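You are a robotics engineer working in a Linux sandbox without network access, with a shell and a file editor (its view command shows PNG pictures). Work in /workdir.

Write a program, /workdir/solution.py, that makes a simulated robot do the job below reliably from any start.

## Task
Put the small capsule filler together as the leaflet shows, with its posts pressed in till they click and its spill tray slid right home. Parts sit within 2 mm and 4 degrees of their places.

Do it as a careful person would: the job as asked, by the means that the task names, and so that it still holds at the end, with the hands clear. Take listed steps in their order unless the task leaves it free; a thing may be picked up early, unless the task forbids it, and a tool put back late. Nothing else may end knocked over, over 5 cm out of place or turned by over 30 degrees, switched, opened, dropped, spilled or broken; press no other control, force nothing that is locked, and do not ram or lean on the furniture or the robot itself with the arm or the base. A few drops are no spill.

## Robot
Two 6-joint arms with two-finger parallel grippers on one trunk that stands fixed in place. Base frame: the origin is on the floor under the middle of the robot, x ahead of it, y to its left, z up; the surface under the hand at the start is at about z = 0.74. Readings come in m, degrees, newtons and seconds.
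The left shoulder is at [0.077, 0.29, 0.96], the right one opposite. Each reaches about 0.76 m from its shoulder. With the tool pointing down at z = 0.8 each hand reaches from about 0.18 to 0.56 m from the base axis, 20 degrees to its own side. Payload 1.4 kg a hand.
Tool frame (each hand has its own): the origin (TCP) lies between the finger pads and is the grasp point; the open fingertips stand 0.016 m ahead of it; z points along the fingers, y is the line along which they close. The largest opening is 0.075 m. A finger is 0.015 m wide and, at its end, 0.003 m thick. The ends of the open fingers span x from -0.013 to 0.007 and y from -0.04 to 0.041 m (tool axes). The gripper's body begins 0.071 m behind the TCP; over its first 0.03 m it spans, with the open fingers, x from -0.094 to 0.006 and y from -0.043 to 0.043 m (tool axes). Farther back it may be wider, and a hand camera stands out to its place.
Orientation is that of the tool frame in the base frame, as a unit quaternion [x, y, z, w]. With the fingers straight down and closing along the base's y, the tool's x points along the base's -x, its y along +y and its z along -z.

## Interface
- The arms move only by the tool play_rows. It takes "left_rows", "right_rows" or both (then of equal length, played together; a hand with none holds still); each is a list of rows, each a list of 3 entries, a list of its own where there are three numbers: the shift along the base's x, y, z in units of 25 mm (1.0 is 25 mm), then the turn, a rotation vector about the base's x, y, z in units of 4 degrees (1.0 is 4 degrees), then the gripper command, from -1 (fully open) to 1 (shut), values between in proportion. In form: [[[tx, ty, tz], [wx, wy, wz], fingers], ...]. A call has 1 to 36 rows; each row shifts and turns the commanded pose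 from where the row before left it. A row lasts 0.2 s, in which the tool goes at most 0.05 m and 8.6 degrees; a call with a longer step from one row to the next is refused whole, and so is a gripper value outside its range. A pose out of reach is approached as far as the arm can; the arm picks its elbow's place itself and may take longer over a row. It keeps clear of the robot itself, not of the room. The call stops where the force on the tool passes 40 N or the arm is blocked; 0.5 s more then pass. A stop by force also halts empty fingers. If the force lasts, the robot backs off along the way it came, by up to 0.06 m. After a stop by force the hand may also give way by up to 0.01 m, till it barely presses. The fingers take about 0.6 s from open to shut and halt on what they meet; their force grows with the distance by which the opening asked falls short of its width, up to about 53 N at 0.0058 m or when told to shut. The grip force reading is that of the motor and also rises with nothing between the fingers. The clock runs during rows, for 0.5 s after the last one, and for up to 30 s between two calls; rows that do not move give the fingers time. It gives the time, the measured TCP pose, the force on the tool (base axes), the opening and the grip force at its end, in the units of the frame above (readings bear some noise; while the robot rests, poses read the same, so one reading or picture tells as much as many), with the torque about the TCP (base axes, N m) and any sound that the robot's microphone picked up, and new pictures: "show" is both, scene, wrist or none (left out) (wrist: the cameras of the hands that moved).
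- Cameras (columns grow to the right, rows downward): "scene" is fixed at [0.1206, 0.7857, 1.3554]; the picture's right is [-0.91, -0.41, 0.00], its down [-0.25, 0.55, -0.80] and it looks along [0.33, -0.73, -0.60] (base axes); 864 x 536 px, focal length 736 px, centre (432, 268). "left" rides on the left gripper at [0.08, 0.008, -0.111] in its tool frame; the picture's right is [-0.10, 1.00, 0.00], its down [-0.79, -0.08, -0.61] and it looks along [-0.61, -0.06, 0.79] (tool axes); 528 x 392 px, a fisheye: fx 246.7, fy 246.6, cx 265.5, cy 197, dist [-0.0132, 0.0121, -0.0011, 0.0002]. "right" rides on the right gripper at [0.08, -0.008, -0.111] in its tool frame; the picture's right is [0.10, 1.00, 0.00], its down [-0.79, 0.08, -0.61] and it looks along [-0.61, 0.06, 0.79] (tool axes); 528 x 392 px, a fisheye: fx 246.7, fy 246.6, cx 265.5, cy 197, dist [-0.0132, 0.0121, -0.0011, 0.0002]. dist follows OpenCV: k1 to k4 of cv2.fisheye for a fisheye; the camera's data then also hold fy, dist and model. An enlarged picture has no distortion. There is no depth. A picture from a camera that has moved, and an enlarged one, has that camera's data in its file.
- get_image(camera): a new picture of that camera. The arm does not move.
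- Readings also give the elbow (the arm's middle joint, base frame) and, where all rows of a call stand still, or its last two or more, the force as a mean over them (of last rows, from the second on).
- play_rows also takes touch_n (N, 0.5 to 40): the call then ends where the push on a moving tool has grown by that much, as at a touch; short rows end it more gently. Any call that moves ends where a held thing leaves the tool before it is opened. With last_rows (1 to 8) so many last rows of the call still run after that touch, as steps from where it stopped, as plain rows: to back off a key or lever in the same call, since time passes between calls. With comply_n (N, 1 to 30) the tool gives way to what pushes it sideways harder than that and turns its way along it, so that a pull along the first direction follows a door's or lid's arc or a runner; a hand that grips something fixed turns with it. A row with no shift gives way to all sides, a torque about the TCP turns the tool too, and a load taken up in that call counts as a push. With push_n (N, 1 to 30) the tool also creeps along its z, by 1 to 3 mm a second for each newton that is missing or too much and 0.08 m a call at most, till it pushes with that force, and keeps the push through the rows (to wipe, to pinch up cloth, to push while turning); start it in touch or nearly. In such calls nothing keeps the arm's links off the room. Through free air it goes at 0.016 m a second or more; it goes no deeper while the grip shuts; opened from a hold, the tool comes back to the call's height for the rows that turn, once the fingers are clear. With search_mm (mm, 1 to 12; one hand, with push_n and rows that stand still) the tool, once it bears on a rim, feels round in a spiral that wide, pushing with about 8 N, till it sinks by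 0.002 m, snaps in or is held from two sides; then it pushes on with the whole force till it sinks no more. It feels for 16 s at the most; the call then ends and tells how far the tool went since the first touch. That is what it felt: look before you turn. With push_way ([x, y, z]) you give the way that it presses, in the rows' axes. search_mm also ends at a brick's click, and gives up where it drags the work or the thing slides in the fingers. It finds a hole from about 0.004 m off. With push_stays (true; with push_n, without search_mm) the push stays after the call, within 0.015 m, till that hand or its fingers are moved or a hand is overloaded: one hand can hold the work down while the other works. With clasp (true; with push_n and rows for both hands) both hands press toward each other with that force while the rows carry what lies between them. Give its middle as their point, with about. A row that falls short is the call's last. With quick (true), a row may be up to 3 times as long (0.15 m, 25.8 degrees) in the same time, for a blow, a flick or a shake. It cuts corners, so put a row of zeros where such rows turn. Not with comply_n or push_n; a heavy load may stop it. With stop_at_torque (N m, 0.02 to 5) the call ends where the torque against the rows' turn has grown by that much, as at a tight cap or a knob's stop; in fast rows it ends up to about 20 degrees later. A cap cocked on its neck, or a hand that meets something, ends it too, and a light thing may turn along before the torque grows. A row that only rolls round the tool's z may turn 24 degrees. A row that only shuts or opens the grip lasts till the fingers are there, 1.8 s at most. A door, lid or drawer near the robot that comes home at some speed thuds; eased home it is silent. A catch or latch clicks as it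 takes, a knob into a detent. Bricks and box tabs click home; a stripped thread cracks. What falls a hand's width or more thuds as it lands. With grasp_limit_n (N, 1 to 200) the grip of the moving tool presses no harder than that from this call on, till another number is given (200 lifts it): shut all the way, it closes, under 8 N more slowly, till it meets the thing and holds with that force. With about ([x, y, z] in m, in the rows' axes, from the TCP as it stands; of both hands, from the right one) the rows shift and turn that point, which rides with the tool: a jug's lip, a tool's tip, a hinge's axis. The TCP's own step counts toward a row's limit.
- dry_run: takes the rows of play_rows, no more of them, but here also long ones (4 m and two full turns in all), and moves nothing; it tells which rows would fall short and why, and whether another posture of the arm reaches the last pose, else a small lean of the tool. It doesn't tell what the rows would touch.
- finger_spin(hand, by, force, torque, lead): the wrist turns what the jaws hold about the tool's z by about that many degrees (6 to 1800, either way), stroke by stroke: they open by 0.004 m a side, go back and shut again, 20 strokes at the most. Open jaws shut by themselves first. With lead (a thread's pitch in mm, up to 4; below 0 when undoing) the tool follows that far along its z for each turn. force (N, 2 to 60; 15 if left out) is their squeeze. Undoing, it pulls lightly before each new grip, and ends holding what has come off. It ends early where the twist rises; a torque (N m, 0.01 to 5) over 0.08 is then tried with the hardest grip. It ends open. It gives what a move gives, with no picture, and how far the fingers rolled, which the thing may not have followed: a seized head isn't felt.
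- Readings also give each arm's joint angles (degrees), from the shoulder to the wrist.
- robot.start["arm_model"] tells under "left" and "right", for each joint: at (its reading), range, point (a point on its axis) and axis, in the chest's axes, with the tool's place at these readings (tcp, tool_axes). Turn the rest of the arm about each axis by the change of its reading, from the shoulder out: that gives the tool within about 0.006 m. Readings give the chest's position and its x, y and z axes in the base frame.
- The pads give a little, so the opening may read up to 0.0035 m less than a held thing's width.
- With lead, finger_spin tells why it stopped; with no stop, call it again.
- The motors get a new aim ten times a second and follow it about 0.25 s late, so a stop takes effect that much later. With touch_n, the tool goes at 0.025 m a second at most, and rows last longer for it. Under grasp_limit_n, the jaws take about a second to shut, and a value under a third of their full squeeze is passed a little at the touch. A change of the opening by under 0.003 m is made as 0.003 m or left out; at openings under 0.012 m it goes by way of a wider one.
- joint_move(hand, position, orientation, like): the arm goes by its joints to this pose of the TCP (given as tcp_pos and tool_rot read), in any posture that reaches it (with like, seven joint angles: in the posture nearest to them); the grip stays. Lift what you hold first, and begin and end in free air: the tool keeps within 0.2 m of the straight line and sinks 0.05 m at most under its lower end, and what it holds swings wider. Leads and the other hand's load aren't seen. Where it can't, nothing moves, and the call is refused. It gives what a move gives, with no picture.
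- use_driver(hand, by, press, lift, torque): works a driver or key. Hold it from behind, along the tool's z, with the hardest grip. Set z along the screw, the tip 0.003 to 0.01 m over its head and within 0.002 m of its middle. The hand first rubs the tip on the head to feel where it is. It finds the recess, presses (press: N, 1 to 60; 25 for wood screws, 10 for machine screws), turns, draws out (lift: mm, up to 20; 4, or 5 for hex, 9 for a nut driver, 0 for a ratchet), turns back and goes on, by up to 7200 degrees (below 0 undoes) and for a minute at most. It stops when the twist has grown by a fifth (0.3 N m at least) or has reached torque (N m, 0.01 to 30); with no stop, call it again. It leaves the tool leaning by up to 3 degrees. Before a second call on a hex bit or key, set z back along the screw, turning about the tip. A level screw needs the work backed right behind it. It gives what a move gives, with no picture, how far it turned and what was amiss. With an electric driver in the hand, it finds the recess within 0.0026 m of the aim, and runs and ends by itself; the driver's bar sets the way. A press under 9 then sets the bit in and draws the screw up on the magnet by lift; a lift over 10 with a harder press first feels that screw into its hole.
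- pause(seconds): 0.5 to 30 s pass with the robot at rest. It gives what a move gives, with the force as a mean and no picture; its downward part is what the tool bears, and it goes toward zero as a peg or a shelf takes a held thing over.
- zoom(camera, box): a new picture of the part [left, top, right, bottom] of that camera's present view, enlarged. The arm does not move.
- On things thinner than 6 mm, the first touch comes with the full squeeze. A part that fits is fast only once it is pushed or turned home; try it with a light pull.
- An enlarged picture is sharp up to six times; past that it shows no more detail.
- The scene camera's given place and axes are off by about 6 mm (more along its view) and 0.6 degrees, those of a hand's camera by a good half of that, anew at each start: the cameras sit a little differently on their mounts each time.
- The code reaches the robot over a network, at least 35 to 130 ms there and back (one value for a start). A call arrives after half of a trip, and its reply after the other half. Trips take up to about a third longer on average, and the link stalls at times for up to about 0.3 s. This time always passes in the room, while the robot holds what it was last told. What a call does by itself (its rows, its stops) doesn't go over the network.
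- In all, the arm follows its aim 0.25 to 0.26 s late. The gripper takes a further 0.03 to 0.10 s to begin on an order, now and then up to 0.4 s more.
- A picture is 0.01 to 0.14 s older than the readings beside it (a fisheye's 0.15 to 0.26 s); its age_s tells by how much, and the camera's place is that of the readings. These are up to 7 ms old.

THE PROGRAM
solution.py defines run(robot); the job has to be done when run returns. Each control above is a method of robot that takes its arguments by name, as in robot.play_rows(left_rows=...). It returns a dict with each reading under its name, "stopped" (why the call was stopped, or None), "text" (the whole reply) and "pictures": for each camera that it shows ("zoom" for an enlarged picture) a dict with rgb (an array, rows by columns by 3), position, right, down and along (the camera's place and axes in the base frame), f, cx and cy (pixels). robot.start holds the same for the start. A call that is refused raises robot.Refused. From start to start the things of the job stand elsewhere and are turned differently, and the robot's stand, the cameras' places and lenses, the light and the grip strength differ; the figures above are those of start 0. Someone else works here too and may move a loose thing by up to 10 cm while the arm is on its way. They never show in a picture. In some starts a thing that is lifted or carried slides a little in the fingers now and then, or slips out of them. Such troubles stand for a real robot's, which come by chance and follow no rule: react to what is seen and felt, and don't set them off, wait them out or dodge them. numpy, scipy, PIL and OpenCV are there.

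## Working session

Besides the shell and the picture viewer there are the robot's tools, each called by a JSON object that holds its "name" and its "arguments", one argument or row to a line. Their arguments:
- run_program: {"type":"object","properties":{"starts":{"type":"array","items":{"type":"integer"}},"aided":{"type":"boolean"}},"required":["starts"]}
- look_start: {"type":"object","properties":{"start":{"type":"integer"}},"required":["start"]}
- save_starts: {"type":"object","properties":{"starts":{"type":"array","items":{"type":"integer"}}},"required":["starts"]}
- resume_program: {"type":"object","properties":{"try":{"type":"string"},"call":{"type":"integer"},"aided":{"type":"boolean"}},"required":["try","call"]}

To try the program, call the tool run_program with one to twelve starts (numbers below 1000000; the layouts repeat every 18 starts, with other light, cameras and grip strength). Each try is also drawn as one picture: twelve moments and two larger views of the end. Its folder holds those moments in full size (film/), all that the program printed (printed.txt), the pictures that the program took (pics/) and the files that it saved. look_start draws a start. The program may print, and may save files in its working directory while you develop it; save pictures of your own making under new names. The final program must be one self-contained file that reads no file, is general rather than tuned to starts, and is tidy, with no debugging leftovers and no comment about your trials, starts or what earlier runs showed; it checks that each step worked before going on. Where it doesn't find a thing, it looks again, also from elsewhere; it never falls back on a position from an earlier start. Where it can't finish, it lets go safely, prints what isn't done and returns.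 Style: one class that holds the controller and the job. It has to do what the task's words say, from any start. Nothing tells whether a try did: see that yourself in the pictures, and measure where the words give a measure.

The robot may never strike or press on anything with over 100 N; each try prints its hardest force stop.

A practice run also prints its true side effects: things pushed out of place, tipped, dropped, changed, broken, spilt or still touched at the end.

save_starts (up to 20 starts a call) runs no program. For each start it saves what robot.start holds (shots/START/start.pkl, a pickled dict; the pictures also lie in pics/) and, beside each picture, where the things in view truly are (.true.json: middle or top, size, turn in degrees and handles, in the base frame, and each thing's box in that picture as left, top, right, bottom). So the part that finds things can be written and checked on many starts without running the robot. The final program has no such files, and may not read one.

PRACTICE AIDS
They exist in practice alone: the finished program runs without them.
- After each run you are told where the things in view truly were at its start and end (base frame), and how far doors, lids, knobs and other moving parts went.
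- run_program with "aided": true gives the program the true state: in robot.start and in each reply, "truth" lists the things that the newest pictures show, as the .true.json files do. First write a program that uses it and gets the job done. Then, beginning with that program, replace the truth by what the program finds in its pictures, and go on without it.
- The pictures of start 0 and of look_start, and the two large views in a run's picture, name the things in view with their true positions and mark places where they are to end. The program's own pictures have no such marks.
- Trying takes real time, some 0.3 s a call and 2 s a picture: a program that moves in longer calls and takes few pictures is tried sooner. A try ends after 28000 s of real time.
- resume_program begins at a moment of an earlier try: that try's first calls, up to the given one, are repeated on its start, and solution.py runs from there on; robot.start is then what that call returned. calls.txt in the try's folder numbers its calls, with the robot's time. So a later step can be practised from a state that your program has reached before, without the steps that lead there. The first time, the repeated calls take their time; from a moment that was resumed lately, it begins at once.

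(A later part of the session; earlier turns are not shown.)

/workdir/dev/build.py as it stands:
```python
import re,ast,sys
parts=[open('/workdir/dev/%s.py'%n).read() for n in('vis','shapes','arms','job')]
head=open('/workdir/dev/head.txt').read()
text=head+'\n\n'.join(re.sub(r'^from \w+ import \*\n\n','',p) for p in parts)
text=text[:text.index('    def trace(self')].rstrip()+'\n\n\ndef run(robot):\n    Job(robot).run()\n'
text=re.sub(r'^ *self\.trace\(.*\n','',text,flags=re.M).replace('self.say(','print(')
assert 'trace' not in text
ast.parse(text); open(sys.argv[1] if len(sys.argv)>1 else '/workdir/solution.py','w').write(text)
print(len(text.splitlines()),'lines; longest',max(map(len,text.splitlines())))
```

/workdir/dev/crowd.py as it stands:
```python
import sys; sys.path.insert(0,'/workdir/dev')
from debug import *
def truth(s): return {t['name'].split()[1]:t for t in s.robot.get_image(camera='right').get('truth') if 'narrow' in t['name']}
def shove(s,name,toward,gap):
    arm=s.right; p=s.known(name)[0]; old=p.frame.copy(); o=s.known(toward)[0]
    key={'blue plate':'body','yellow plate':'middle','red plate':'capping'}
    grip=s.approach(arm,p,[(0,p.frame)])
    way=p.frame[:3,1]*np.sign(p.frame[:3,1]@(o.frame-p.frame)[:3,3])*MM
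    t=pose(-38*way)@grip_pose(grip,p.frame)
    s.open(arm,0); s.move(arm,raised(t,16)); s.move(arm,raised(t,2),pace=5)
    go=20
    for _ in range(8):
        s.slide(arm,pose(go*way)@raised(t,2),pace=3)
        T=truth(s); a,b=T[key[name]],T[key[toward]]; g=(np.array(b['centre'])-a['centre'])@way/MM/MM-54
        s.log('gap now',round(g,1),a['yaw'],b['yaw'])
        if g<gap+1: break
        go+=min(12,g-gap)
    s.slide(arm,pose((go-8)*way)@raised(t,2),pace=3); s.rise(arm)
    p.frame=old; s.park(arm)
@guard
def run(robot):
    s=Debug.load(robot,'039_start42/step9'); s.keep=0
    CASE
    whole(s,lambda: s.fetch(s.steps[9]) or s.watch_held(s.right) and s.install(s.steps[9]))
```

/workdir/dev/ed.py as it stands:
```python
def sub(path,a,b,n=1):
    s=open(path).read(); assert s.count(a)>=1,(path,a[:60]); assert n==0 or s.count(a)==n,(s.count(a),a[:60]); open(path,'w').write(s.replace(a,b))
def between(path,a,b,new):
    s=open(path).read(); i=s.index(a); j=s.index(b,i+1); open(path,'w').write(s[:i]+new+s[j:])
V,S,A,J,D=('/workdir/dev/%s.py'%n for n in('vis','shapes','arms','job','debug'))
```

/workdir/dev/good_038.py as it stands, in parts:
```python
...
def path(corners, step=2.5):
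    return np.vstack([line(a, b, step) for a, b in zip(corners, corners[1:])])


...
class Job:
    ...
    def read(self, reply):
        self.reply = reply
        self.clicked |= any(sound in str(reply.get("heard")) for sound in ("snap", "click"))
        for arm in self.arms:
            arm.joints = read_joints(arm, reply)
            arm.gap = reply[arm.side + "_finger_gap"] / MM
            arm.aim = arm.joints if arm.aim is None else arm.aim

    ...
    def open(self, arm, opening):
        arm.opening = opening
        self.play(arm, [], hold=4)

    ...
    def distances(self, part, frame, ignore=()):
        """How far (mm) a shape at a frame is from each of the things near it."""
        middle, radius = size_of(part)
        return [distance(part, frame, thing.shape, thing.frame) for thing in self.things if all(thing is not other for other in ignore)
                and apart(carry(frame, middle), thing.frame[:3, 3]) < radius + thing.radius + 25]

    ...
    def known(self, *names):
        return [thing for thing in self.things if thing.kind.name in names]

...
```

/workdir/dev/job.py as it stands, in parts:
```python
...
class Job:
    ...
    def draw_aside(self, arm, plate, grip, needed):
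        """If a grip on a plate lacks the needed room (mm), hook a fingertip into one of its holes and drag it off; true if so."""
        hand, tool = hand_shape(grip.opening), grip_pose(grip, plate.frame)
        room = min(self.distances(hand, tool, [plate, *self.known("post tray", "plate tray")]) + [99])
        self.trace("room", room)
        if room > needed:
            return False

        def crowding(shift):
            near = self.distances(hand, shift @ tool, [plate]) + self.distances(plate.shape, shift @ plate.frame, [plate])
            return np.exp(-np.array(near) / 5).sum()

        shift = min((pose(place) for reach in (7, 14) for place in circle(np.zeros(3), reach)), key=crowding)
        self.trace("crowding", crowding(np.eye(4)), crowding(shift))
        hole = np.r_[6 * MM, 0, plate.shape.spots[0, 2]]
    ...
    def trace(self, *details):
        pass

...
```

{"name": "resume_program", "arguments": {
  "try": "039_start42",
  "call": 416,
  "aided": true
}}

```text
start 42: the program ran to its end; ended at 924 s after 100 calls; force stops 0; side effects: none; picture: runs/046_start42/film.png
truly, at the start (base frame, m): filler base middle [0.438, -0.152, 0.751], turned -65.0 degrees; spill tray middle [0.275, 0.143, 0.753], turned -128.0 degrees; spacer middle [0.479, 0.27, 0.753], turned 177.0 degrees; spacer middle [0.36, 0.187, 0.753], turned 163.0 degrees; spacer middle [0.446, 0.03, 0.749], turned 179.0 degrees; spacer middle [0.51, 0.27, 0.749], turned 144.0 degrees; narrow body plate middle [0.375, -0.379, 0.748], turned -94.0 degrees; narrow middle plate middle [0.457, -0.384, 0.748], turned -94.0 degrees; narrow capping plate middle [0.293, -0.373, 0.75], turned -94.0 degrees; narrow tamper middle [0.329, -0.503, 0.761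], turned -27.0 degrees; guide post middle [0.445, 0.259, 0.777], turned -90.0 degrees; guide post middle [0.445, 0.203, 0.777], turned -90.0 degrees; guide post middle [0.445, 0.147, 0.777], turned -90.0 degrees; guide post middle [0.445, 0.091, 0.777], turned -90.0 degrees; plate tray middle [0.372, -0.415, 0.744], turned -94.0 degrees; post tray middle [0.36, 0.175, 0.747], turned -90.0 degrees
truly, at the end (base frame, m): filler base middle [0.348, -0.078, 0.751], turned -143.0 degrees; spill tray middle [0.34, -0.067, 0.765], turned -142.0 degrees; spacer middle [0.387, -0.027, 0.768], turned 130.0 degrees; spacer middle [0.407, -0.052, 0.768], turned 114.0 degrees; spacer middle [0.289, -0.103, 0.768], turned 141.0 degrees; spacer middle [0.308, -0.128, 0.768], turned 152.0 degrees; narrow body plate middle [0.361, -0.381, 0.748], turned -91.0 degrees; narrow middle plate middle [0.429, -0.383, 0.748], turned -94.0 degrees; narrow capping plate middle [0.293, -0.373, 0.75], turned -94.0 degrees; narrow tamper middle [0.329, -0.503, 0.761], turned -27.0 degrees; guide post middle [0.407, -0.053, 0.78], turned -132.0 degrees; guide post middle [0.308, -0.128, 0.78], turned -127.0 degrees; guide post middle [0.388, -0.027, 0.78], turned -121.0 degrees; guide post middle [0.289, -0.103, 0.78], turned -112.0 degrees; plate tray middle [0.373, -0.415, 0.744], turned -94.0 degrees; post tray middle [0.36, 0.175, 0.747], turned -90.0 degrees
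FAILED the right arm stopped: stopped in row 6 (right hand): the held thing left the tool; the commanded pose is now the measured one
```

```bash
cd /workdir; grep -vE "^\[[0-9]+\] (trim|#)" runs/046*/log.txt | cut -c1-170 | head -60
```

```text
[416] grip yellow plate 11.07 180 0
[426] gap now 22.2 -94.0 -94.0
[428] gap now 15.2 -94.0 -94.0
[430] gap now 5.1 -93.0 -94.0
[432] gap now 0.1 -94.0 -94.0
[435] grip blue plate 3.73 0 8
[439] room 14.52
[452] at grip [-0.14  1.08  7.42  0.14 -0.34 -0.09]
[461] relay 12.65 [inf, np.float64(19.67199075111357)]
[461] grip blue plate 12.65 0 -8
[465] room -3.95
[465] crowding 5.16 2.97
[472] hooked [-2.16 -0.3  -2.15  0.02  0.89  0.17]
[473] drawn [-11.14   2.39  -1.69  -0.1   -0.14   0.02] [-13.73   2.73   0.  ]
[474] grip blue plate 5.1 180 0
[478] room -1.79
[478] crowding 3.74 2.97
[484] hooked [-1.61  0.44 -2.23 -0.13  0.25 -0.15]
[485] drawn [ -6.45 -11.45   0.67  -0.3   -0.14   0.02] [ -7.78 -11.64   0.  ]
[486] grip blue plate 4.82 0 0
[491] room -0.48
[491] crowding 3.58 3.19
[498] hooked [-1.99  0.05 -2.23  0.19  0.67  0.01]
[499] drawn [-3.79  5.16 -1.9  -0.18 -0.    0.15] [-3.89  5.82  0.  ]
[500] grip blue plate 5.09 180 8
[504] room 2.91
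[507] at grip [-0.22 -0.22 -0.38 -0.1  -0.09  0.01]
[508] gap 53.0 54
[509] reply {'stopped': 'stopped in row 6 (right hand): the held thing left the tool; the commanded pose is now the measured one', 'stopped in row 6 (right hand)': 'the h
[509] FAILED the right arm stopped: stopped in row 6 (right hand): the held thing left the tool; the commanded pose is now the measured one
[511] TROUBLE the blue plate slipped out of the fingers
[516] VERDICT BAD n=13 worst=428.7 [('narrow body plate', [172.0, 249.8, -33.5], 0), ('narrow middle plate', [118.9, 292.3, -42.5], 0), ('narrow capping plate', [221.5, 2
```

```bash
cd /workdir; sed -i 's/whole(s,lambda: s.fetch.*/whole(s,lambda: s.install(s.steps[9]))/' dev/crowd.py; sed 's/CASE/shove(s,"blue plate","yellow plate",1)/' dev/crowd.py > solution.py
```

```text
(no output)
```

{"name": "resume_program", "arguments": {
  "try": "039_start42",
  "call": 416,
  "aided": true
}}

```text
start 42: the program ran to its end; ended at 831 s after 69 calls; force stops 0; side effects: none; picture: runs/047_start42/film.png
truly, at the start (base frame, m): filler base middle [0.438, -0.152, 0.751], turned -65.0 degrees; spill tray middle [0.275, 0.143, 0.753], turned -128.0 degrees; spacer middle [0.479, 0.27, 0.753], turned 177.0 degrees; spacer middle [0.36, 0.187, 0.753], turned 163.0 degrees; spacer middle [0.446, 0.03, 0.749], turned 179.0 degrees; spacer middle [0.51, 0.27, 0.749], turned 144.0 degrees; narrow body plate middle [0.375, -0.379, 0.748], turned -94.0 degrees; narrow middle plate middle [0.457, -0.384, 0.748], turned -94.0 degrees; narrow capping plate middle [0.293, -0.373, 0.75], turned -94.0 degrees; narrow tamper middle [0.329, -0.503, 0.761], turned -27.0 degrees; guide post middle [0.445, 0.259, 0.777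], turned -90.0 degrees; guide post middle [0.445, 0.203, 0.777], turned -90.0 degrees; guide post middle [0.445, 0.147, 0.777], turned -90.0 degrees; guide post middle [0.445, 0.091, 0.777], turned -90.0 degrees; plate tray middle [0.372, -0.415, 0.744], turned -94.0 degrees; post tray middle [0.36, 0.175, 0.747], turned -90.0 degrees
truly, at the end (base frame, m): filler base middle [0.348, -0.078, 0.751], turned -143.0 degrees; spill tray middle [0.34, -0.067, 0.765], turned -142.0 degrees; spacer middle [0.387, -0.027, 0.768], turned 130.0 degrees; spacer middle [0.289, -0.103, 0.768], turned 141.0 degrees; spacer middle [0.308, -0.128, 0.768], turned 153.0 degrees; narrow body plate middle [0.348, -0.078, 0.782], turned 37.0 degrees; narrow middle plate middle [0.457, -0.384, 0.748], turned -93.0 degrees; narrow capping plate middle [0.293, -0.373, 0.75], turned -94.0 degrees; narrow tamper middle [0.329, -0.503, 0.761], turned -27.0 degrees; guide post middle [0.407, -0.053, 0.78], turned -132.0 degrees; guide post middle [0.308, -0.128, 0.78], turned -127.0 degrees; guide post middle [0.388, -0.027, 0.78], turned -121.0 degrees; guide post middle [0.289, -0.103, 0.78], turned -112.0 degrees; plate tray middle [0.372, -0.415, 0.744], turned -94.0 degrees; post tray middle [0.36, 0.175, 0.747], turned -90.0 degrees; green t-shirt middle [0.455, 0.701, 0.781], its own corners (two of the hem, then the upper outer ends) [[0.319, 0.745, 0.742], [0.455, 0.72, 0.741], [0.369, 0.624, 0.743], [0.385, 0.78, 0.741]], the middle of its top edge [0.594, 0.692, 0.749], 13% lying open
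```

```bash
cd /workdir; grep -vE "^\[[0-9]+\] (trim|#|in hand)" runs/047*/log.txt | cut -c1-170 | head -60;  sed 's/CASE/shove(s,"yellow plate","blue plate",1)/' dev/crowd.py > solution.py
```

```text
[416] grip blue plate 6.2 0 8
[426] gap now 27.1 -94.0 -94.0
[428] gap now 24.2 -93.0 -94.0
[430] gap now 10.1 -93.0 -94.0
[432] gap now 5.1 -93.0 -94.0
[434] gap now 2.1 -93.0 -94.0
[436] gap now 1.1 -93.0 -94.0
[439] grip blue plate 3.73 0 8
[443] relay 14.58 [inf, np.float64(21.51853502634309)]
[443] grip blue plate 14.58 180 8
[447] room -3.85
[447] crowding 5.75 2.73
[453] hooked [-1.01 -0.12 -2.14 -0.36  0.02 -0.28]
[454] drawn [-14.11   1.88  -1.69  -0.25   0.25   0.21] [-13.73   2.73   0.  ]
[455] grip blue plate 4.83 180 8
[459] room -0.41
[461] at grip [-0.77 -0.05 -0.45 -0.05  0.29 -0.3 ]
[462] gap 53.0 54
[464] bring 0.35
[472] lined up 36.0 [-1.13  0.11 37.84  1.88  0.51  0.99]
[473] dipped 36.0 [-0.07 -0.22 34.09  1.81  0.05  1.01]
[474] lowered 28.0 [-0.55  0.35 28.82  0.31  0.23 -0.12]
[477] lowered 1 [-0.45 -0.44  1.46  0.03  0.27 -0.06]
[481] lies [ 0.19  0.15 -0.   -0.15 -0.17 -0.13]
[481] DONE
[485] VERDICT BAD n=13 worst=428.7 [('narrow middle plate', [97.1, 310.0, -42.5], 0), ('narrow capping plate', [221.5, 202.5, -51.0], 0), ('narrow tamper', [270.9, 328.0,
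```

{"name": "resume_program", "arguments": {
  "try": "039_start42",
  "call": 416,
  "aided": true
}}

```text
start 42: the program ran to its end; ended at 875 s after 90 calls; force stops 0; side effects: none; picture: runs/048_start42/film.png
truly, at the start (base frame, m): filler base middle [0.438, -0.152, 0.751], turned -65.0 degrees; spill tray middle [0.275, 0.143, 0.753], turned -128.0 degrees; spacer middle [0.479, 0.27, 0.753], turned 177.0 degrees; spacer middle [0.36, 0.187, 0.753], turned 163.0 degrees; spacer middle [0.446, 0.03, 0.749], turned 179.0 degrees; spacer middle [0.51, 0.27, 0.749], turned 144.0 degrees; narrow body plate middle [0.375, -0.379, 0.748], turned -94.0 degrees; narrow middle plate middle [0.457, -0.384, 0.748], turned -94.0 degrees; narrow capping plate middle [0.293, -0.373, 0.75], turned -94.0 degrees; narrow tamper middle [0.329, -0.503, 0.761], turned -27.0 degrees; guide post middle [0.445, 0.259, 0.777], turned -90.0 degrees; guide post middle [0.445, 0.203, 0.777], turned -90.0 degrees; guide post middle [0.445, 0.147, 0.777], turned -90.0 degrees; guide post middle [0.445, 0.091, 0.777], turned -90.0 degrees; plate tray middle [0.372, -0.415, 0.744], turned -94.0 degrees; post tray middle [0.36, 0.175, 0.747], turned -90.0 degrees
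truly, at the end (base frame, m): filler base middle [0.348, -0.078, 0.751], turned -143.0 degrees; spill tray middle [0.34, -0.067, 0.765], turned -142.0 degrees; spacer middle [0.387, -0.027, 0.768], turned 130.0 degrees; spacer middle [0.407, -0.052, 0.768], turned 114.0 degrees; spacer middle [0.289, -0.103, 0.768], turned 141.0 degrees; spacer middle [0.308, -0.128, 0.768], turned 152.0 degrees; narrow body plate middle [0.348, -0.078, 0.782], turned 37.0 degrees; narrow middle plate middle [0.429, -0.383, 0.748], turned -94.0 degrees; narrow capping plate middle [0.293, -0.373, 0.75], turned -94.0 degrees; narrow tamper middle [0.329, -0.503, 0.761], turned -27.0 degrees; guide post middle [0.407, -0.053, 0.78], turned -132.0 degrees; guide post middle [0.308, -0.128, 0.78], turned -127.0 degrees; guide post middle [0.388, -0.027, 0.78], turned -121.0 degrees; guide post middle [0.289, -0.103, 0.78], turned -112.0 degrees; plate tray middle [0.373, -0.415, 0.744], turned -94.0 degrees; post tray middle [0.36, 0.175, 0.747], turned -90.0 degrees
```

```bash
cd /workdir; grep -vE "^\[[0-9]+\] (trim|#|in hand)" runs/048*/log.txt | cut -c1-170 | head -60
```

```text
[416] grip yellow plate 11.07 180 0
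[426] gap now 21.1 -94.0 -94.0
[428] gap now 14.1 -94.0 -94.0
[430] gap now 4.1 -94.0 -94.0
[432] gap now 0.1 -94.0 -94.0
[435] grip blue plate 3.73 0 8
[439] room 14.68
[452] at grip [ 1.01  0.05  7.28 -0.06 -0.43 -0.31]
[461] relay 12.31 [inf, np.float64(19.26523398277946)]
[461] grip blue plate 12.31 0 8
[465] room -3.95
[465] crowding 5.18 3.06
[473] hooked [-0.72 -0.06 -2.22 -0.01  0.01 -0.09]
[474] drawn [-16.98   2.53  -1.77   0.01   0.59   0.14] [-13.73   2.73   0.  ]
[475] grip blue plate 4.74 180 0
[479] room 3.01
[482] at grip [-1.23 -0.76 -0.57  0.04  0.02  0.27]
[483] gap 53.0 54
[485] bring 0.34
[493] lined up 36.0 [-0.07  0.27 36.08 -0.26  0.22  0.94]
[494] dipped 36.0 [ 0.84  0.16 32.46 -0.34 -0.06  0.87]
[495] lowered 28.0 [ 1.2  -0.23 26.78 -0.06 -0.23  0.04]
[498] lowered 1 [ 0.06 -0.48 -0.1  -0.29 -0.21  0.13]
[502] lies [ 1.06 -0.01  0.41 -0.15 -0.35  0.02]
[502] DONE
[506] VERDICT BAD n=13 worst=428.7 [('narrow middle plate', [118.9, 292.3, -42.5], 0), ('narrow capping plate', [221.5, 202.5, -51.0], 0), ('narrow tamper', [270.9, 328.0
```

```bash
cd /workdir; cat > /tmp/e.py <<'E'
import sys; sys.path.insert(0,'/workdir/dev')
from ed import *
sub(J,'''        room = min(self.distances(hand, tool, [plate, *self.known("post tray", "plate tray")]) + [99])
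        self.trace("room", room)
        if room > needed:
''','''        if min(self.distances(hand, tool, [plate, *self.known("post tray", "plate tray")]) + [99]) > needed:
''')
E
python3 /tmp/e.py; cd dev; python3 build.py; cd ..; python3 -m pyflakes solution.py 2>&1 | head; python3 - <<'E'
import ast,re
t=open('/workdir/solution.py').read(); tree=ast.parse(t)
names=[n.name for n in ast.walk(tree) if isinstance(n,(ast.FunctionDef,ast.ClassDef))]+[x.id for n in tree.body if isinstance(n,ast.Assign) for y in n.targets for x in ast.walk(y) if isinstance(x,ast.Name)]
print([n for n in names if len(re.findall(r'\b%s\b'%n,t))<2])
print([n.name for n in tree.body if isinstance(n,ast.ClassDef)])
E
grep -n "#" solution.py | head -40; grep -nE "open\(|pickle|truth|import" solution.py | grep -v "self.open\|def open"; diff <(cat dev/good_038.py) solution.py | head -120
```

```text
1843 lines; longest 158
python3.13: No module named pyflakes
['__init__']
['Job']
22:# ---- frames
84:# ---- shapes: edges as rows of point and direction, convex solids, upright rods (given in mm)
205:# ---- pictures
469:# ---- the parts (mm, origin at the middle of the underside)
629:# ---- the arms
809:    # ---- moving
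962:    # ---- looking
1139:    # ---- learning where the hands truly are
1223:    # ---- taking and putting
1391:    # ---- the base
1437:    # ---- fitting parts
6:from types import SimpleNamespace as Record
8:import cv2
9:import numpy as np
10:from scipy.optimize import approx_fprime
11:from scipy.spatial import ConvexHull
12:from scipy.spatial.transform import Rotation
80,83d79
< def tilt_of(frame):
<     return np.arccos(min(1.0, frame[2, 2])) / DEG
< 
< 
621c617
<         kind("lying spacer", lying_spacer_shape(), 0.52, 180,
---
>         kind("lying spacer", lying_spacer_shape(), 0.46, 180,
1050a1047
>         places, on_top = [centre], centre[2] > TABLE + 10 * MM
1053a1051
>             places = [on_plane(view, project(view, centre), TRAY_FLOOR)] + places * int(on_top)
1055c1053
<             sort, on_top = self.kinds[name], centre[2] > TABLE + 10 * MM
---
>             sort = self.kinds[name]
1062,1063c1060,1062
<             for fit in self.fits(arm, view, sort, pose(centre) @ sort.rest, reach, yaws, cell, 4 if close else 7, 1 if close else 0.86):
<                 self.note(name, fit.frame, fit.score).sure = close
---
>             for place in places:
>                 for fit in self.fits(arm, view, sort, pose(place) @ sort.rest, reach, yaws, cell, 4 if close else 7, 1 if close else 0.86):
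>                     self.note(name, fit.frame, fit.score).sure = close
1295a1295,1298
>         if "plate" in thing.kind.name and not thing.guided and difference(self.tool(arm), tool)[2] > 4 * MM:
>             self.rise(arm)
>             self.look_round(arm, thing)
>             return False
1297a1301,1307
>     def look_round(self, arm, thing):
>         """A finger has landed on something beside a thing: see where its neighbours are now."""
>         for other in self.known(*BULKY):
>             if other is not thing:
>                 self.forget(other)
>                 self.sweep(arm, other.kind.name, np.r_[other.frame[:2, 3], TRAY_FLOOR], 130, 200)
> 
1445,1446c1455,1456
<         seats = [(price, self.base.frame @ seat) for price, seat in step.seats]
<         for _ in range(12):
---
>         seats, failures = [(price, self.base.frame @ seat) for price, seat in step.seats], 0
>         for attempt in range(12):
1455a1466,1467
>                 if grip and attempt < 9 and "plate" in step.name and self.draw_aside(arm, thing, grip, failures - 0.5):
>                     continue
1464a1477
>                 failures += bool(grip)
1466a1480,1505
> 
>     def draw_aside(self, arm, plate, grip, needed):
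>         """If a grip on a plate lacks the needed room (mm), hook a fingertip into one of its holes and drag it off; true if so."""
>         hand, tool = hand_shape(grip.opening), grip_pose(grip, plate.frame)
>         if min(self.distances(hand, tool, [plate, *self.known("post tray", "plate tray")]) + [99]) > needed:
>             return False
> 
>         def crowding(shift):
>             near = self.distances(hand, shift @ tool, [plate]) + self.distances(plate.shape, shift @ plate.frame, [plate])
>             return np.exp(-np.array(near) / 5).sum()
> 
>         shift = min((pose(place) for reach in (7, 14) for place in circle(np.zeros(3), reach)), key=crowding)
>         hole = np.r_[6 * MM, 0, plate.shape.spots[0, 2]]
>         hooks = [pose(hole, pointing(yaw, lean)) @ pose(-np.array([corner, 0, FINGERTIP]) * MM)
>                  for yaw in (0, 180) for lean, corner in ((30, 7), (-30, -5))]
>         hook = min(hooks, key=lambda hook: self.cost(arm, plate.frame @ hook, hand_shape(0), [plate]))
>         arm.opening, corner = 0, carry(inverse(hook), hole)
>         self.travel(arm, raised(plate.frame @ hook, 14))
>         if self.locate(arm, plate):
>             self.move(arm, raised(plate.frame @ hook, 4), pace=5)
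>             self.trim(arm, corner, carry(plate.frame, hole), 0.7)
>             self.dip(arm, corner, difference(self.tool(arm), plate.frame @ hook)[2] / MM + 4)
>             self.slide(arm, shift @ raised(plate.frame @ hook, -3.5), pace=2, force=2 * unit(shift[:3, 3]))
>             plate.frame = shift @ plate.frame
>             self.rise(arm)
>         return True
```

```bash
cd /workdir; sed -n 1,470p solution.py
```

```text
"""Puts the capsule filler together: base, spill tray, four posts, four spacers, three plates, tamper.

Things are found by fitting models of their edges to enlarged pictures from the hand cameras. The arms' readings are
corrected from such fits, and each part is lined up by seeing it and the base in the same picture.
"""
from types import SimpleNamespace as Record

import cv2
import numpy as np
from scipy.optimize import approx_fprime
from scipy.spatial import ConvexHull
from scipy.spatial.transform import Rotation

MM = 0.001
DEG = np.pi / 180
UP = np.array([0.0, 0.0, 1.0])
UNITS = np.array([MM, MM, MM, DEG, DEG, DEG])
SCALE = np.array([MM, MM, MM, 1, 1, 1])
HUES = {"red": (0, 14), "orange": (23, 12), "yellow": (46, 13), "blue": (215, 25)}


# ---- frames

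def turn(vector):
    return cv2.Rodrigues(np.asarray(vector, float))[0]


def turn_vector(matrix):
    return cv2.Rodrigues(np.ascontiguousarray(matrix))[0].ravel()


def pose(place=(0, 0, 0), axes=None):
    result = np.eye(4)
    result[:3, 3] = place
    if axes is not None:
        result[:3, :3] = axes
    return result


def flat_pose(x, y, z, yaw=0.0):
    return pose((x, y, z), turn(UP * yaw))


def inverse(frame):
    return pose(-frame[:3, :3].T @ frame[:3, 3], frame[:3, :3].T)


def carry(frame, points):
    return np.asarray(points) @ frame[:3, :3].T + frame[:3, 3]


def nudge(frame, step):
    """Shift a frame by step[:3] and turn it about its own origin by step[3:]."""
    return pose(frame[:3, 3] + step[:3], turn(step[3:]) @ frame[:3, :3])


def raised(frame, height):
    """A frame lifted by a height in mm."""
    return pose(frame[:3, 3] + UP * height * MM, frame[:3, :3])


def difference(frame, origin):
    """The step that nudges origin onto frame."""
    return np.r_[frame[:3, 3] - origin[:3, 3], turn_vector(frame[:3, :3] @ origin[:3, :3].T)]


def heading(frame):
    return np.arctan2(frame[1, 0], frame[0, 0])


def wrap(angle, period=2 * np.pi):
    return (angle + period / 2) % period - period / 2


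def apart(one, other):
    """The level distance (mm) between two places."""
    return np.hypot(*(np.asarray(one)[:2] - np.asarray(other)[:2])) / MM


def unit(vectors):
    return vectors / np.maximum(np.linalg.norm(vectors, axis=-1, keepdims=True), 1e-12)


# ---- shapes: edges as rows of point and direction, convex solids, upright rods (given in mm)

def line(a, b, step=2.5):
    a, b = np.array(a, float), np.array(b, float)
    count = max(1, round(np.linalg.norm(b - a) / step))
    return np.c_[a + (np.arange(count)[:, None] + 0.5) / count * (b - a), np.tile(unit(b - a), (count, 1))]


def circle(centre, radius):
    """Level points round a place (m) at a radius (mm)."""
    return centre + ring(0, 0, 0, radius)[:, :3] * MM


def path(corners, step=2.5):
    return np.vstack([line(a, b, step) for a, b in zip(corners, corners[1:])])


def ring(x, y, z, radius, count=16, arc=(0, 360)):
    angle = (arc[0] + (np.arange(count) + 0.5) / count * (arc[1] - arc[0])) * DEG
    c, s = np.cos(angle), np.sin(angle)
    return np.c_[x + radius * c, y + radius * s, z + 0 * c, -s, c, 0 * c]


def outline(half_x, half_y, z, radius=0.0, y=0.0, step=2.5):
    a, b = half_x - radius, half_y - radius
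    edges = [line((-a, y + s * half_y, z), (a, y + s * half_y, z), step) for s in (1, -1)]
    edges += [line((s * half_x, y - b, z), (s * half_x, y + b, z), step) for s in (1, -1)]
    if radius > 2:
        for k, (sx, sy) in enumerate(((1, 1), (-1, 1), (-1, -1), (1, -1))):
            edges.append(ring(sx * a, y + sy * b, z, radius, 3, (90 * k, 90 * k + 90)))
    return np.vstack(edges)


def mirrored(edges):
    return np.vstack([edges, edges * [-1, 1, 1, -1, 1, 1]])


def hull(points):
    convex = ConvexHull(np.array(points, float) * MM)
    return Record(corners=convex.points[convex.vertices], planes=np.unique(convex.equations.round(7), axis=0))


def block(xs, ys, zs):
    return hull([(x, y, z) for x in xs for y in ys for z in zs])


def prism(edges, z0, z1):
    return hull([(x, y, z) for x, y in edges[:, :2] for z in (z0, z1)])


def cylinder(radius, z0, z1):
    return prism(ring(0, 0, 0, radius, 20), z0, z1)


def shape(edges, solids=(), rods=(), colour=None, spots=((0, 0, 0),)):
    """A rod is (x, y, z0, z1, radius). The spots are places on the top that show the colour."""
    edges = np.vstack(edges) * SCALE
    skin = [ring(x, y, z, radius, 8)[:, :3] * MM for x, y, z0, z1, radius in rods for z in np.arange(z1, z0, -5)]
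    return Record(edges=edges, solids=list(solids), rods=np.reshape(rods, (-1, 5)).astype(float), colour=colour,
                  spots=np.array(spots, float)[:, :3] * MM, points=np.vstack([edges[::2, :3]] + skin))


def joined(whole, part, place):
    """The shape of a whole with a part set on it at a place (mm)."""
    x, y, z = place
    shift = np.array(place) * MM
    solids = [Record(corners=solid.corners + shift, planes=solid.planes - np.outer(solid.planes[:, :3] @ shift, (0, 0, 0, 1)))
              for solid in part.solids]
    return Record(edges=np.vstack([whole.edges, part.edges + np.r_[shift, 0, 0, 0]]), solids=whole.solids + solids,
                  rods=np.vstack([whole.rods, part.rods + (x, y, z, z, 0)]), colour=None, spots=whole.spots,
                  points=np.vstack([whole.points, part.points + shift]))


def size_of(part):
    """The middle of a shape and its radius (mm)."""
    middle = (part.points.min(0) + part.points.max(0)) / 2
    return middle, np.linalg.norm(part.points - middle, axis=1).max() / MM


def extent(part, frame, margin):
    """Points round a shape at a frame, a margin (mm) out."""
    points = carry(frame, part.points)
    return np.vstack([points + step * margin * MM for step in np.vstack([ring(0, 0, 0, 1, 8)[:, :3], UP / 2, -UP / 2])])


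def distance(one, one_frame, other, other_frame):
    """About how far apart (mm) two shapes are; below 0 where they overlap."""
    relative, nearest = inverse(one_frame) @ other_frame, np.inf
    for part, points in ((one, carry(relative, other.points)), (other, carry(inverse(relative), one.points))):
        for solid in part.solids:
            nearest = min(nearest, (solid.planes[:, :3] @ points.T + solid.planes[:, 3:]).max(0).min())
    return nearest / MM


def hidden(points, eye, part, frame, margin=-0.1):
    """Which points a part at a frame, taken a margin (mm) bigger, hides from an eye."""
    points, eye, result = carry(inverse(frame), points), carry(inverse(frame), eye), np.zeros(len(points), bool)
    for solid in part.solids:
        at_point = points @ solid.planes[:, :3].T + solid.planes[:, 3] - margin * MM
        slope = (eye - points) @ solid.planes[:, :3].T
        cut = -at_point / np.where(np.abs(slope) < 1e-12, 1e-12, slope)
        result |= np.where(slope < 0, cut, 0).max(1).clip(0) < np.where(slope >= 0, cut, 1).min(1)
    return result


def edges_seen(part, frame, view):
    """The edges of a part, in its own frame, that neither it nor one of the view's screens hides."""
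    eye, edges = view.camera[:3, 3], [part.edges]
    for x, y, z0, z1, radius in part.rods:
        offset = carry(inverse(frame), eye)[:2] / MM - (x, y)
        opening = np.arccos(min(1.0, radius / np.linalg.norm(offset)))
        for angle in np.arctan2(offset[1], offset[0]) + np.array([opening, -opening]):
            px, py = x + radius * np.cos(angle), y + radius * np.sin(angle)
            edges.append(line((px, py, z0), (px, py, z1), 1.5) * SCALE)
    edges = np.vstack(edges)
    edges = edges[~hidden(carry(frame, edges[:, :3]), eye, part, frame)]
    for screen in view.screens:
        edges = edges[~hidden(carry(frame, edges[:, :3]), eye, screen.shape, screen.frame, 0.8)]
    return edges


# ---- pictures

def camera_frame(picture):
    axes = np.array([picture["right"], picture["down"], picture["along"]]).T
    return pose(picture["position"], Rotation.from_matrix(axes).as_matrix())


def make_view(picture, camera):
    rgb = picture["rgb"]
    tone = cv2.GaussianBlur(np.log(rgb.astype(np.float32) + 25), (0, 0), 0.9)
    grain = float(np.median(np.linalg.norm(tone[:, 2:] - tone[:, :-2], axis=2)))
    clear = np.zeros(rgb.shape[:2], np.uint8)
    clear[3:-3, 3:-3] = 1
    return Record(rgb=rgb, tone=tone, floor=3 * max(grain, 0.004) + 0.02, f=picture["f"], camera=camera, clear=clear,
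                  centre=np.array([picture["cx"], picture["cy"]]) - 0.5, screens=[])


def zoom_box(lens, points):
    """The box of a fisheye picture whose enlargement shows some points, given in the camera's frame."""
    flat = (points[:, :2] / np.maximum(points[:, 2:], 1e-3)).clip(-2, 2)
    grid = np.stack(np.meshgrid(*np.linspace(flat.min(0), flat.max(0), 5).T), -1)
    pixels = (lens["cx"], lens["cy"]) + lens["f"] * np.arctan(np.linalg.norm(grid, axis=-1, keepdims=True)) * unit(grid)
    low, high = np.array([pixels[:, 0, 0].max(), pixels[0, :, 1].max()]), np.array([pixels[:, -1, 0].min(), pixels[-1, :, 1].min()])
    middle, half = (low + high) / 2, np.maximum((high - low) / 2, 20)
    return [int(value) for value in np.clip(np.r_[middle - half, middle + half], (0, 0, 40, 40), (488, 352, 528, 392))]


def project(view, points):
    local = carry(inverse(view.camera), points)
    return view.f * local[..., :2] / np.maximum(local[..., 2:], 1e-3) + view.centre


def on_plane(view, pixels, z):
    flat = (np.asarray(pixels, float) - view.centre) / view.f
    way = np.concatenate([flat, np.ones_like(flat[..., :1])], -1) @ view.camera[:3, :3].T
    return view.camera[:3, 3] + way * ((z - view.camera[2, 3]) / np.minimum(way[..., 2:], -1e-3))


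def is_clear(view, pixels):
    spot = np.clip(pixels + 0.5, 0, np.array(view.clear.shape[::-1]) - 1).astype(int)
    return view.clear[spot[..., 1], spot[..., 0]] > 0


def covered(view, part, frame, margin=1.2 * MM):
    """The view without what lies behind a part."""
    clear = view.clear.copy()
    width = int(2 * margin * view.f / np.linalg.norm(frame[:3, 3] - view.camera[:3, 3])) + 4
    for solid in part.solids:
        corners = cv2.convexHull(project(view, carry(frame, solid.corners)).clip(-2e4, 2e4).astype(np.int32))
        cv2.fillConvexPoly(clear, corners, 0)
        cv2.polylines(clear, [corners], True, 0, width)
    return Record(**{**vars(view), "clear": clear})


def in_picture(view, frame, edges):
    """Pixels, edge normals, and how a nudge of the frame moves each edge along its normal."""
    world = carry(frame, edges[:, :3])
    local = carry(inverse(view.camera), world)
    depth = np.maximum(local[:, 2:], 1e-3)
    flat = local[:, :2] / depth
    way = edges[:, 3:] @ frame[:3, :3].T @ view.camera[:3, :3]
    tangent = unit(way[:, :2] - flat * way[:, 2:])
    normal = np.c_[-tangent[:, 1], tangent[:, 0]]
    pull = (np.c_[normal, -(normal * flat).sum(1)] * view.f / depth) @ view.camera[:3, :3].T
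    return view.f * flat + view.centre, normal, np.c_[pull, np.cross(world - frame[:3, 3], pull)]


def edge_peaks(view, pixels, normals, span):
    """Offsets and strengths (0 to 1) of the picture's edges across each model edge."""
    offsets = np.arange(-span - 2, span + 2.1, 1.0)
    along = np.c_[normals[:, 1], -normals[:, 0]]
    profile = 0
    for slide in (-1.5, 0, 1.5):
        spots = ((pixels + slide * along)[:, None] + offsets[:, None] * normals[:, None]).astype(np.float32)
        profile = profile + cv2.remap(view.tone, spots[..., 0], spots[..., 1], cv2.INTER_LINEAR,
                                      borderMode=cv2.BORDER_REPLICATE) / 3
    slope = np.linalg.norm(profile[:, 2:] - profile[:, :-2], axis=2)
    before, middle, after = slope[:, :-2], slope[:, 1:-1], slope[:, 2:]
    places = offsets[2:-2] + 0.5 * ((before - after) / np.minimum(before - 2 * middle + after, -1e-9)).clip(-1, 1)
    strength = middle ** 2 / (middle ** 2 + view.floor ** 2) * (middle / (middle + 0.1) + 1) / 2
    return places, strength * ((middle >= before) & (middle > after))


def spread(shift, lift, tilt, yaw):
    """A covariance from deviations in mm and degrees."""
    return np.diag(np.square(np.array([shift, shift, lift, tilt, tilt, yaw]) * UNITS))


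def refine(sights, frame, prior, blur=2.0, about=None):
    """Fit a frame to (view, shape) pairs. prior is its covariance about `about`, blur the first tolerance in mm.

    The result holds the frame, the share of edges found, their count and the fit's information matrix."""
    about = frame if about is None else about
    prior_weight = np.linalg.inv(prior)
    seen = [(view, edges_seen(part, frame, view)) for view, part in sights]
    result = Record(frame=frame, score=0.0, count=0, info=np.zeros((6, 6)))
    for width in (blur, 0.7 * blur, 0.45 * blur, 0.3 * blur, 0.2, 0.15):
        data = []
        for view, edges in seen:
            pixels, normals, jacobian = in_picture(view, frame, edges)
            keep = is_clear(view, pixels)
            if keep.sum() >= 10:
                sigma = max(0.7, max(width, 0.15) * MM * np.median(np.linalg.norm(jacobian[keep, :3], axis=1)))
                data.append((jacobian[keep], sigma) + edge_peaks(view, pixels[keep], normals[keep], int(3 * sigma + 2)))
        if not data:
            return Record(frame=frame, score=0.0, count=0, info=np.zeros((6, 6)))
        step, offset = np.zeros(6), difference(frame, about)
        for _ in range(4):
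            info, gradient, found, count = np.zeros((6, 6)), np.zeros(6), 0.0, 0
            for jacobian, sigma, places, strength in data:
                belief = strength * np.exp(-0.5 * ((places - (jacobian @ step)[:, None]) / sigma) ** 2)
                total = belief.sum(1)
                weight = total / (total + 0.15) / (2 * sigma) ** 2
                info += jacobian.T @ (jacobian * weight[:, None])
                gradient += jacobian.T @ (weight * (belief * places).sum(1) / (total + 1e-12))
                found += belief.max(1).sum()
                count += len(total)
            step = np.linalg.solve(info + prior_weight, gradient - prior_weight @ offset)
        frame = nudge(frame, step)
        result = Record(frame=frame, score=found / count, count=count, info=info)
    return result


def edge_layers(view, corner, cell, size):
    """How near each cell of a level grid lies to an edge of the picture, for eight directions."""
    dx, dy = (cv2.Sobel(view.tone, cv2.CV_32F, *order) / 4 for order in ((1, 0), (0, 1)))
    xx, yy, xy = (cv2.GaussianBlur((a * b) @ np.ones(3, np.float32), (0, 0), 0.7) for a, b in ((dx, dx), (dy, dy), (dx, dy)))
    angle = 0.5 * np.arctan2(2 * xy, xx - yy)
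    power = np.hypot(xx - yy, 2 * xy)
    columns, rows = np.meshgrid(*(np.arange(n, dtype=np.float32) for n in power.shape[::-1]))
    sides = [cv2.remap(power, columns + s * np.cos(angle), rows + s * np.sin(angle), cv2.INTER_LINEAR) for s in (1, -1)]
    crest = (power >= np.maximum(*sides)) & (power > 0.2 * view.floor ** 2) & (view.clear > 0)
    pixels = np.c_[columns[crest], rows[crest]]
    here = on_plane(view, pixels, corner[2])
    way = on_plane(view, pixels + np.c_[-np.sin(angle[crest]), np.cos(angle[crest])], corner[2]) - here
    weight = power[crest] / (power[crest] + view.floor ** 2) * np.linalg.norm(way, axis=1) / cell
    cells = np.round((here - corner)[:, :2] / cell).astype(int)
    keep = ((cells >= 0) & (cells < size)).all(1)
    index, weight, angle = cells[keep] @ (size, 1), weight[keep], np.arctan2(way[keep, 1], way[keep, 0])
    layers = []
    for k in range(8):
        layer = np.bincount(index, weight * np.cos(angle - k * np.pi / 8) ** 16, size * size).reshape(size, size)
        layer = np.minimum(cv2.GaussianBlur(layer.astype(np.float32), (0, 0), 1.0) * 2.5, 1)
        layers.append(layer - cv2.blur(layer, (11, 11)))
    return layers


def colour_layer(view, corner, cell, size, colour):
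    """Which cells of a level grid show a colour."""
    pixels = project(view, corner + cell * np.moveaxis(np.mgrid[:size, :size, :1][..., 0], 0, -1)).astype(np.float32)
    rgb = cv2.remap(cv2.blur(view.rgb, (3, 3)), pixels[..., 0], pixels[..., 1], cv2.INTER_LINEAR, borderMode=cv2.BORDER_REPLICATE)
    hue, saturation, value = cv2.split(cv2.cvtColor(rgb.astype(np.float32) + 2, cv2.COLOR_RGB2HSV))
    if colour in HUES:
        middle, width = HUES[colour]
        match = (np.abs(wrap(hue - middle, 360)) < width) & (saturation > 0.3)
    elif colour == "black":
        match = (value < 0.65 * np.percentile(view.rgb.max(2), 70)) & (saturation < 0.55)
    elif colour == "white":
        pale = value * (1 - saturation)
        match = (pale > 1.12 * cv2.morphologyEx(pale, cv2.MORPH_OPEN, np.ones((int(0.024 / cell),) * 2))) & (saturation < 0.27)
    else:
        match = saturation < 0.35
    return (match & is_clear(view, pixels)).astype(np.float32)


def streaks(view, middle, reach, tries):
    """(score, place, yaw) of the best level streaks of light that are as long as a post, within reach (mm) of a place."""
    steps = int(reach) + 62
    grid = np.moveaxis(np.mgrid[-steps:steps + 1, -steps:steps + 1, :1][..., 0], 0, -1) * MM
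    pale = cv2.GaussianBlur(view.tone.min(2), (0, 0), max(0.3, 0.6 * MM * view.f / np.linalg.norm(middle - view.camera[:3, 3])))
    found, kept = [], []
    for yaw in np.arange(0, 180, 3) * DEG:
        places = middle + grid @ turn(UP * yaw).T
        pixels = project(view, places).astype(np.float32)
        tone = cv2.blur(cv2.remap(pale, pixels[..., 0], pixels[..., 1], cv2.INTER_LINEAR, borderMode=cv2.BORDER_REPLICATE), (1, 3))
        sides = cv2.erode(tone, np.ones((1, 3)))
        crest = (tone - np.maximum(np.roll(sides, 3, 1), np.roll(sides, -3, 1))) / 0.21 - 0.15
        crest = np.where(is_clear(view, pixels), cv2.dilate(crest.clip(0, 1), np.ones((1, 2))), np.float32(0.3))
        beyond = cv2.dilate(cv2.blur(crest, (1, 21)), np.ones((1, 11)))
        scores = cv2.blur(crest, (1, 63)) - np.maximum(np.roll(beyond, 50, 0), np.roll(beyond, -50, 0))
        scores *= np.linalg.norm(grid, axis=2) < reach * MM
        for _ in range(tries):
            i, j = np.unravel_index(scores.argmax(), scores.shape)
            found.append((0.75 * float(scores[i, j]), places[i, j], yaw))
            scores[max(0, i - 30):i + 30, max(0, j - 6):j + 7] = 0
    for streak in sorted(found, key=lambda streak: -streak[0]):
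        if len(kept) < tries and all(apart(streak[1], place) > 36 - 20 * abs(np.sin(streak[2] - yaw)) for _, place, yaw in kept):
            kept.append(streak)
    return kept


def weakest_side(view, part, frame):
    """The share of a part's edges that a view shows in the direction where it shows the fewest."""
    pixels, normals, _ = in_picture(view, frame, edges_seen(part, frame, view))
    keep = is_clear(view, pixels)
    if keep.sum() < 10:
        return 0.0
    places, strength = edge_peaks(view, pixels[keep], normals[keep], 4)
    weights = (normals[keep] @ ring(0, 0, 0, 1, 8, (0, 180))[:, :2].T) ** 4
    return ((strength * np.exp(-places ** 2 / 1.5)).max(1) @ weights / weights.sum(0)).min()


def best_fit(fits):
    """The fit with the best score, unless it owes that to few edges being in sight."""
    most = max(fit.count for fit in fits)
    return max(fits, key=lambda fit: fit.score * min(1, fit.count / (0.75 * most + 1)))


def propped(view, part, frame):
    """Frames that look much like a level one from a view, but have all or one side of the part up on something."""
    middle = pose(carry(frame, size_of(part)[0]))
    ray = (view.camera - middle)[:3, 3] / (view.camera - middle)[2, 3] * MM
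    tilts = [sense * np.cross(axis, UP) * 10 * MM / length for axis, length in zip(frame[:3, :3].T, np.ptp(part.points, axis=0))
             for sense in (1, -1) if abs(axis[2]) < 0.5 and length > 30 * MM]
    return [pose(10 * ray) @ frame] + [nudge(middle, np.r_[5 * ray, tilt]) @ inverse(middle) @ frame for tilt in tilts]


def search(view, part, frame, reach, yaws, prior, cell=1.5, tries=3, enough=0.0):
    """Fits of a part, best first, from level shifts within reach (mm) at each of the yaws (degrees).

    If none has enough of a score, the part is also tried propped up."""
    height = np.median(carry(frame, part.spots)[:, 2])
    middle = on_plane(view, project(view, np.r_[frame[:2, 3], height]), height)
    patterns = []
    for yaw in yaws:
        turned = nudge(frame, np.r_[0, 0, 0, UP * yaw * DEG])
        edges = edges_seen(part, turned, view)
        if len(edges) < 10:
            return [Record(frame=frame, score=0.0, count=0)]
        edges = edges[::len(edges) // 200 + 1]
        here, ahead, spots = (on_plane(view, project(view, carry(turned, points)), height) - middle
                              for points in (edges[:, :3], edges[:, :3] + MM * edges[:, 3:], part.spots))
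        layer = np.round(np.arctan2(*(ahead - here)[:, 1::-1].T) / (np.pi / 8)).astype(int) % 8
        patterns.append((turned, layer, *(np.round(points[:, :2] / (cell * MM)).astype(int) for points in (here, spots))))
    steps = int(reach / cell)
    border = min(400, max(np.abs(np.vstack(pattern[2:])).max() for pattern in patterns) + 8)
    grid = (middle - np.array([1, 1, 0]) * (steps + border) * cell * MM, cell * MM, 2 * (steps + border) + 1)
    layers = edge_layers(view, *grid)
    tints = colour_layer(view, *grid, part.colour) if part.colour else np.ones_like(layers[0])
    guesses, span = [], 2 * steps + 1
    for turned, layer, cells, spots in patterns:
        cells, spots = (np.clip(points + border, 0, 2 * border) for points in (cells, spots))
        tint = sum(tints[i:i + span, j:j + span] for i, j in spots) / len(spots)
        scores = sum(layers[k][i:i + span, j:j + span] for k, (i, j) in zip(layer, cells)) / len(layer) * np.minimum(0.1 + 1.5 * tint, 1)
        for _ in range(tries):
            i, j = np.unravel_index(scores.argmax(), scores.shape)
            guesses.append((scores[i, j], tint[i, j], nudge(turned, np.array([i - steps, j - steps, 0, 0, 0, 0]) * cell * MM)))
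            scores[max(0, i - 2):i + 3, max(0, j - 2):j + 3] = -1

    def fitted(guess, tint, prior):
        rough = refine([(view, part)], guess, prior, max(cell, size_of(part)[1] / 17))
        fit = best_fit([refine([(view, part)], start, prior, cell, guess) for start in (guess, rough.frame)])
        fit.score *= min(0.4 + 1.5 * tint, 1) * min(1, fit.count / (0.4 * len(edges_seen(part, fit.frame, view)) + 1))
        return fit

    guesses = sorted(guesses, key=lambda guess: -guess[0])[:tries]
    fits = [fitted(guess, tint, prior) for _, tint, guess in guesses]
    if max(fit.score for fit in fits) < enough:
        for k, (_, tint, guess) in enumerate(guesses[:3]):
            other = max((fitted(start, tint, spread(8, 4, 4, 5)) for start in propped(view, part, guess)), key=lambda fit: fit.score)
            fits[k] = other if other.score > fits[k].score + 0.06 else fits[k]
    return sorted(fits, key=lambda fit: -fit.score)


# ---- the parts (mm, origin at the middle of the underside)
```

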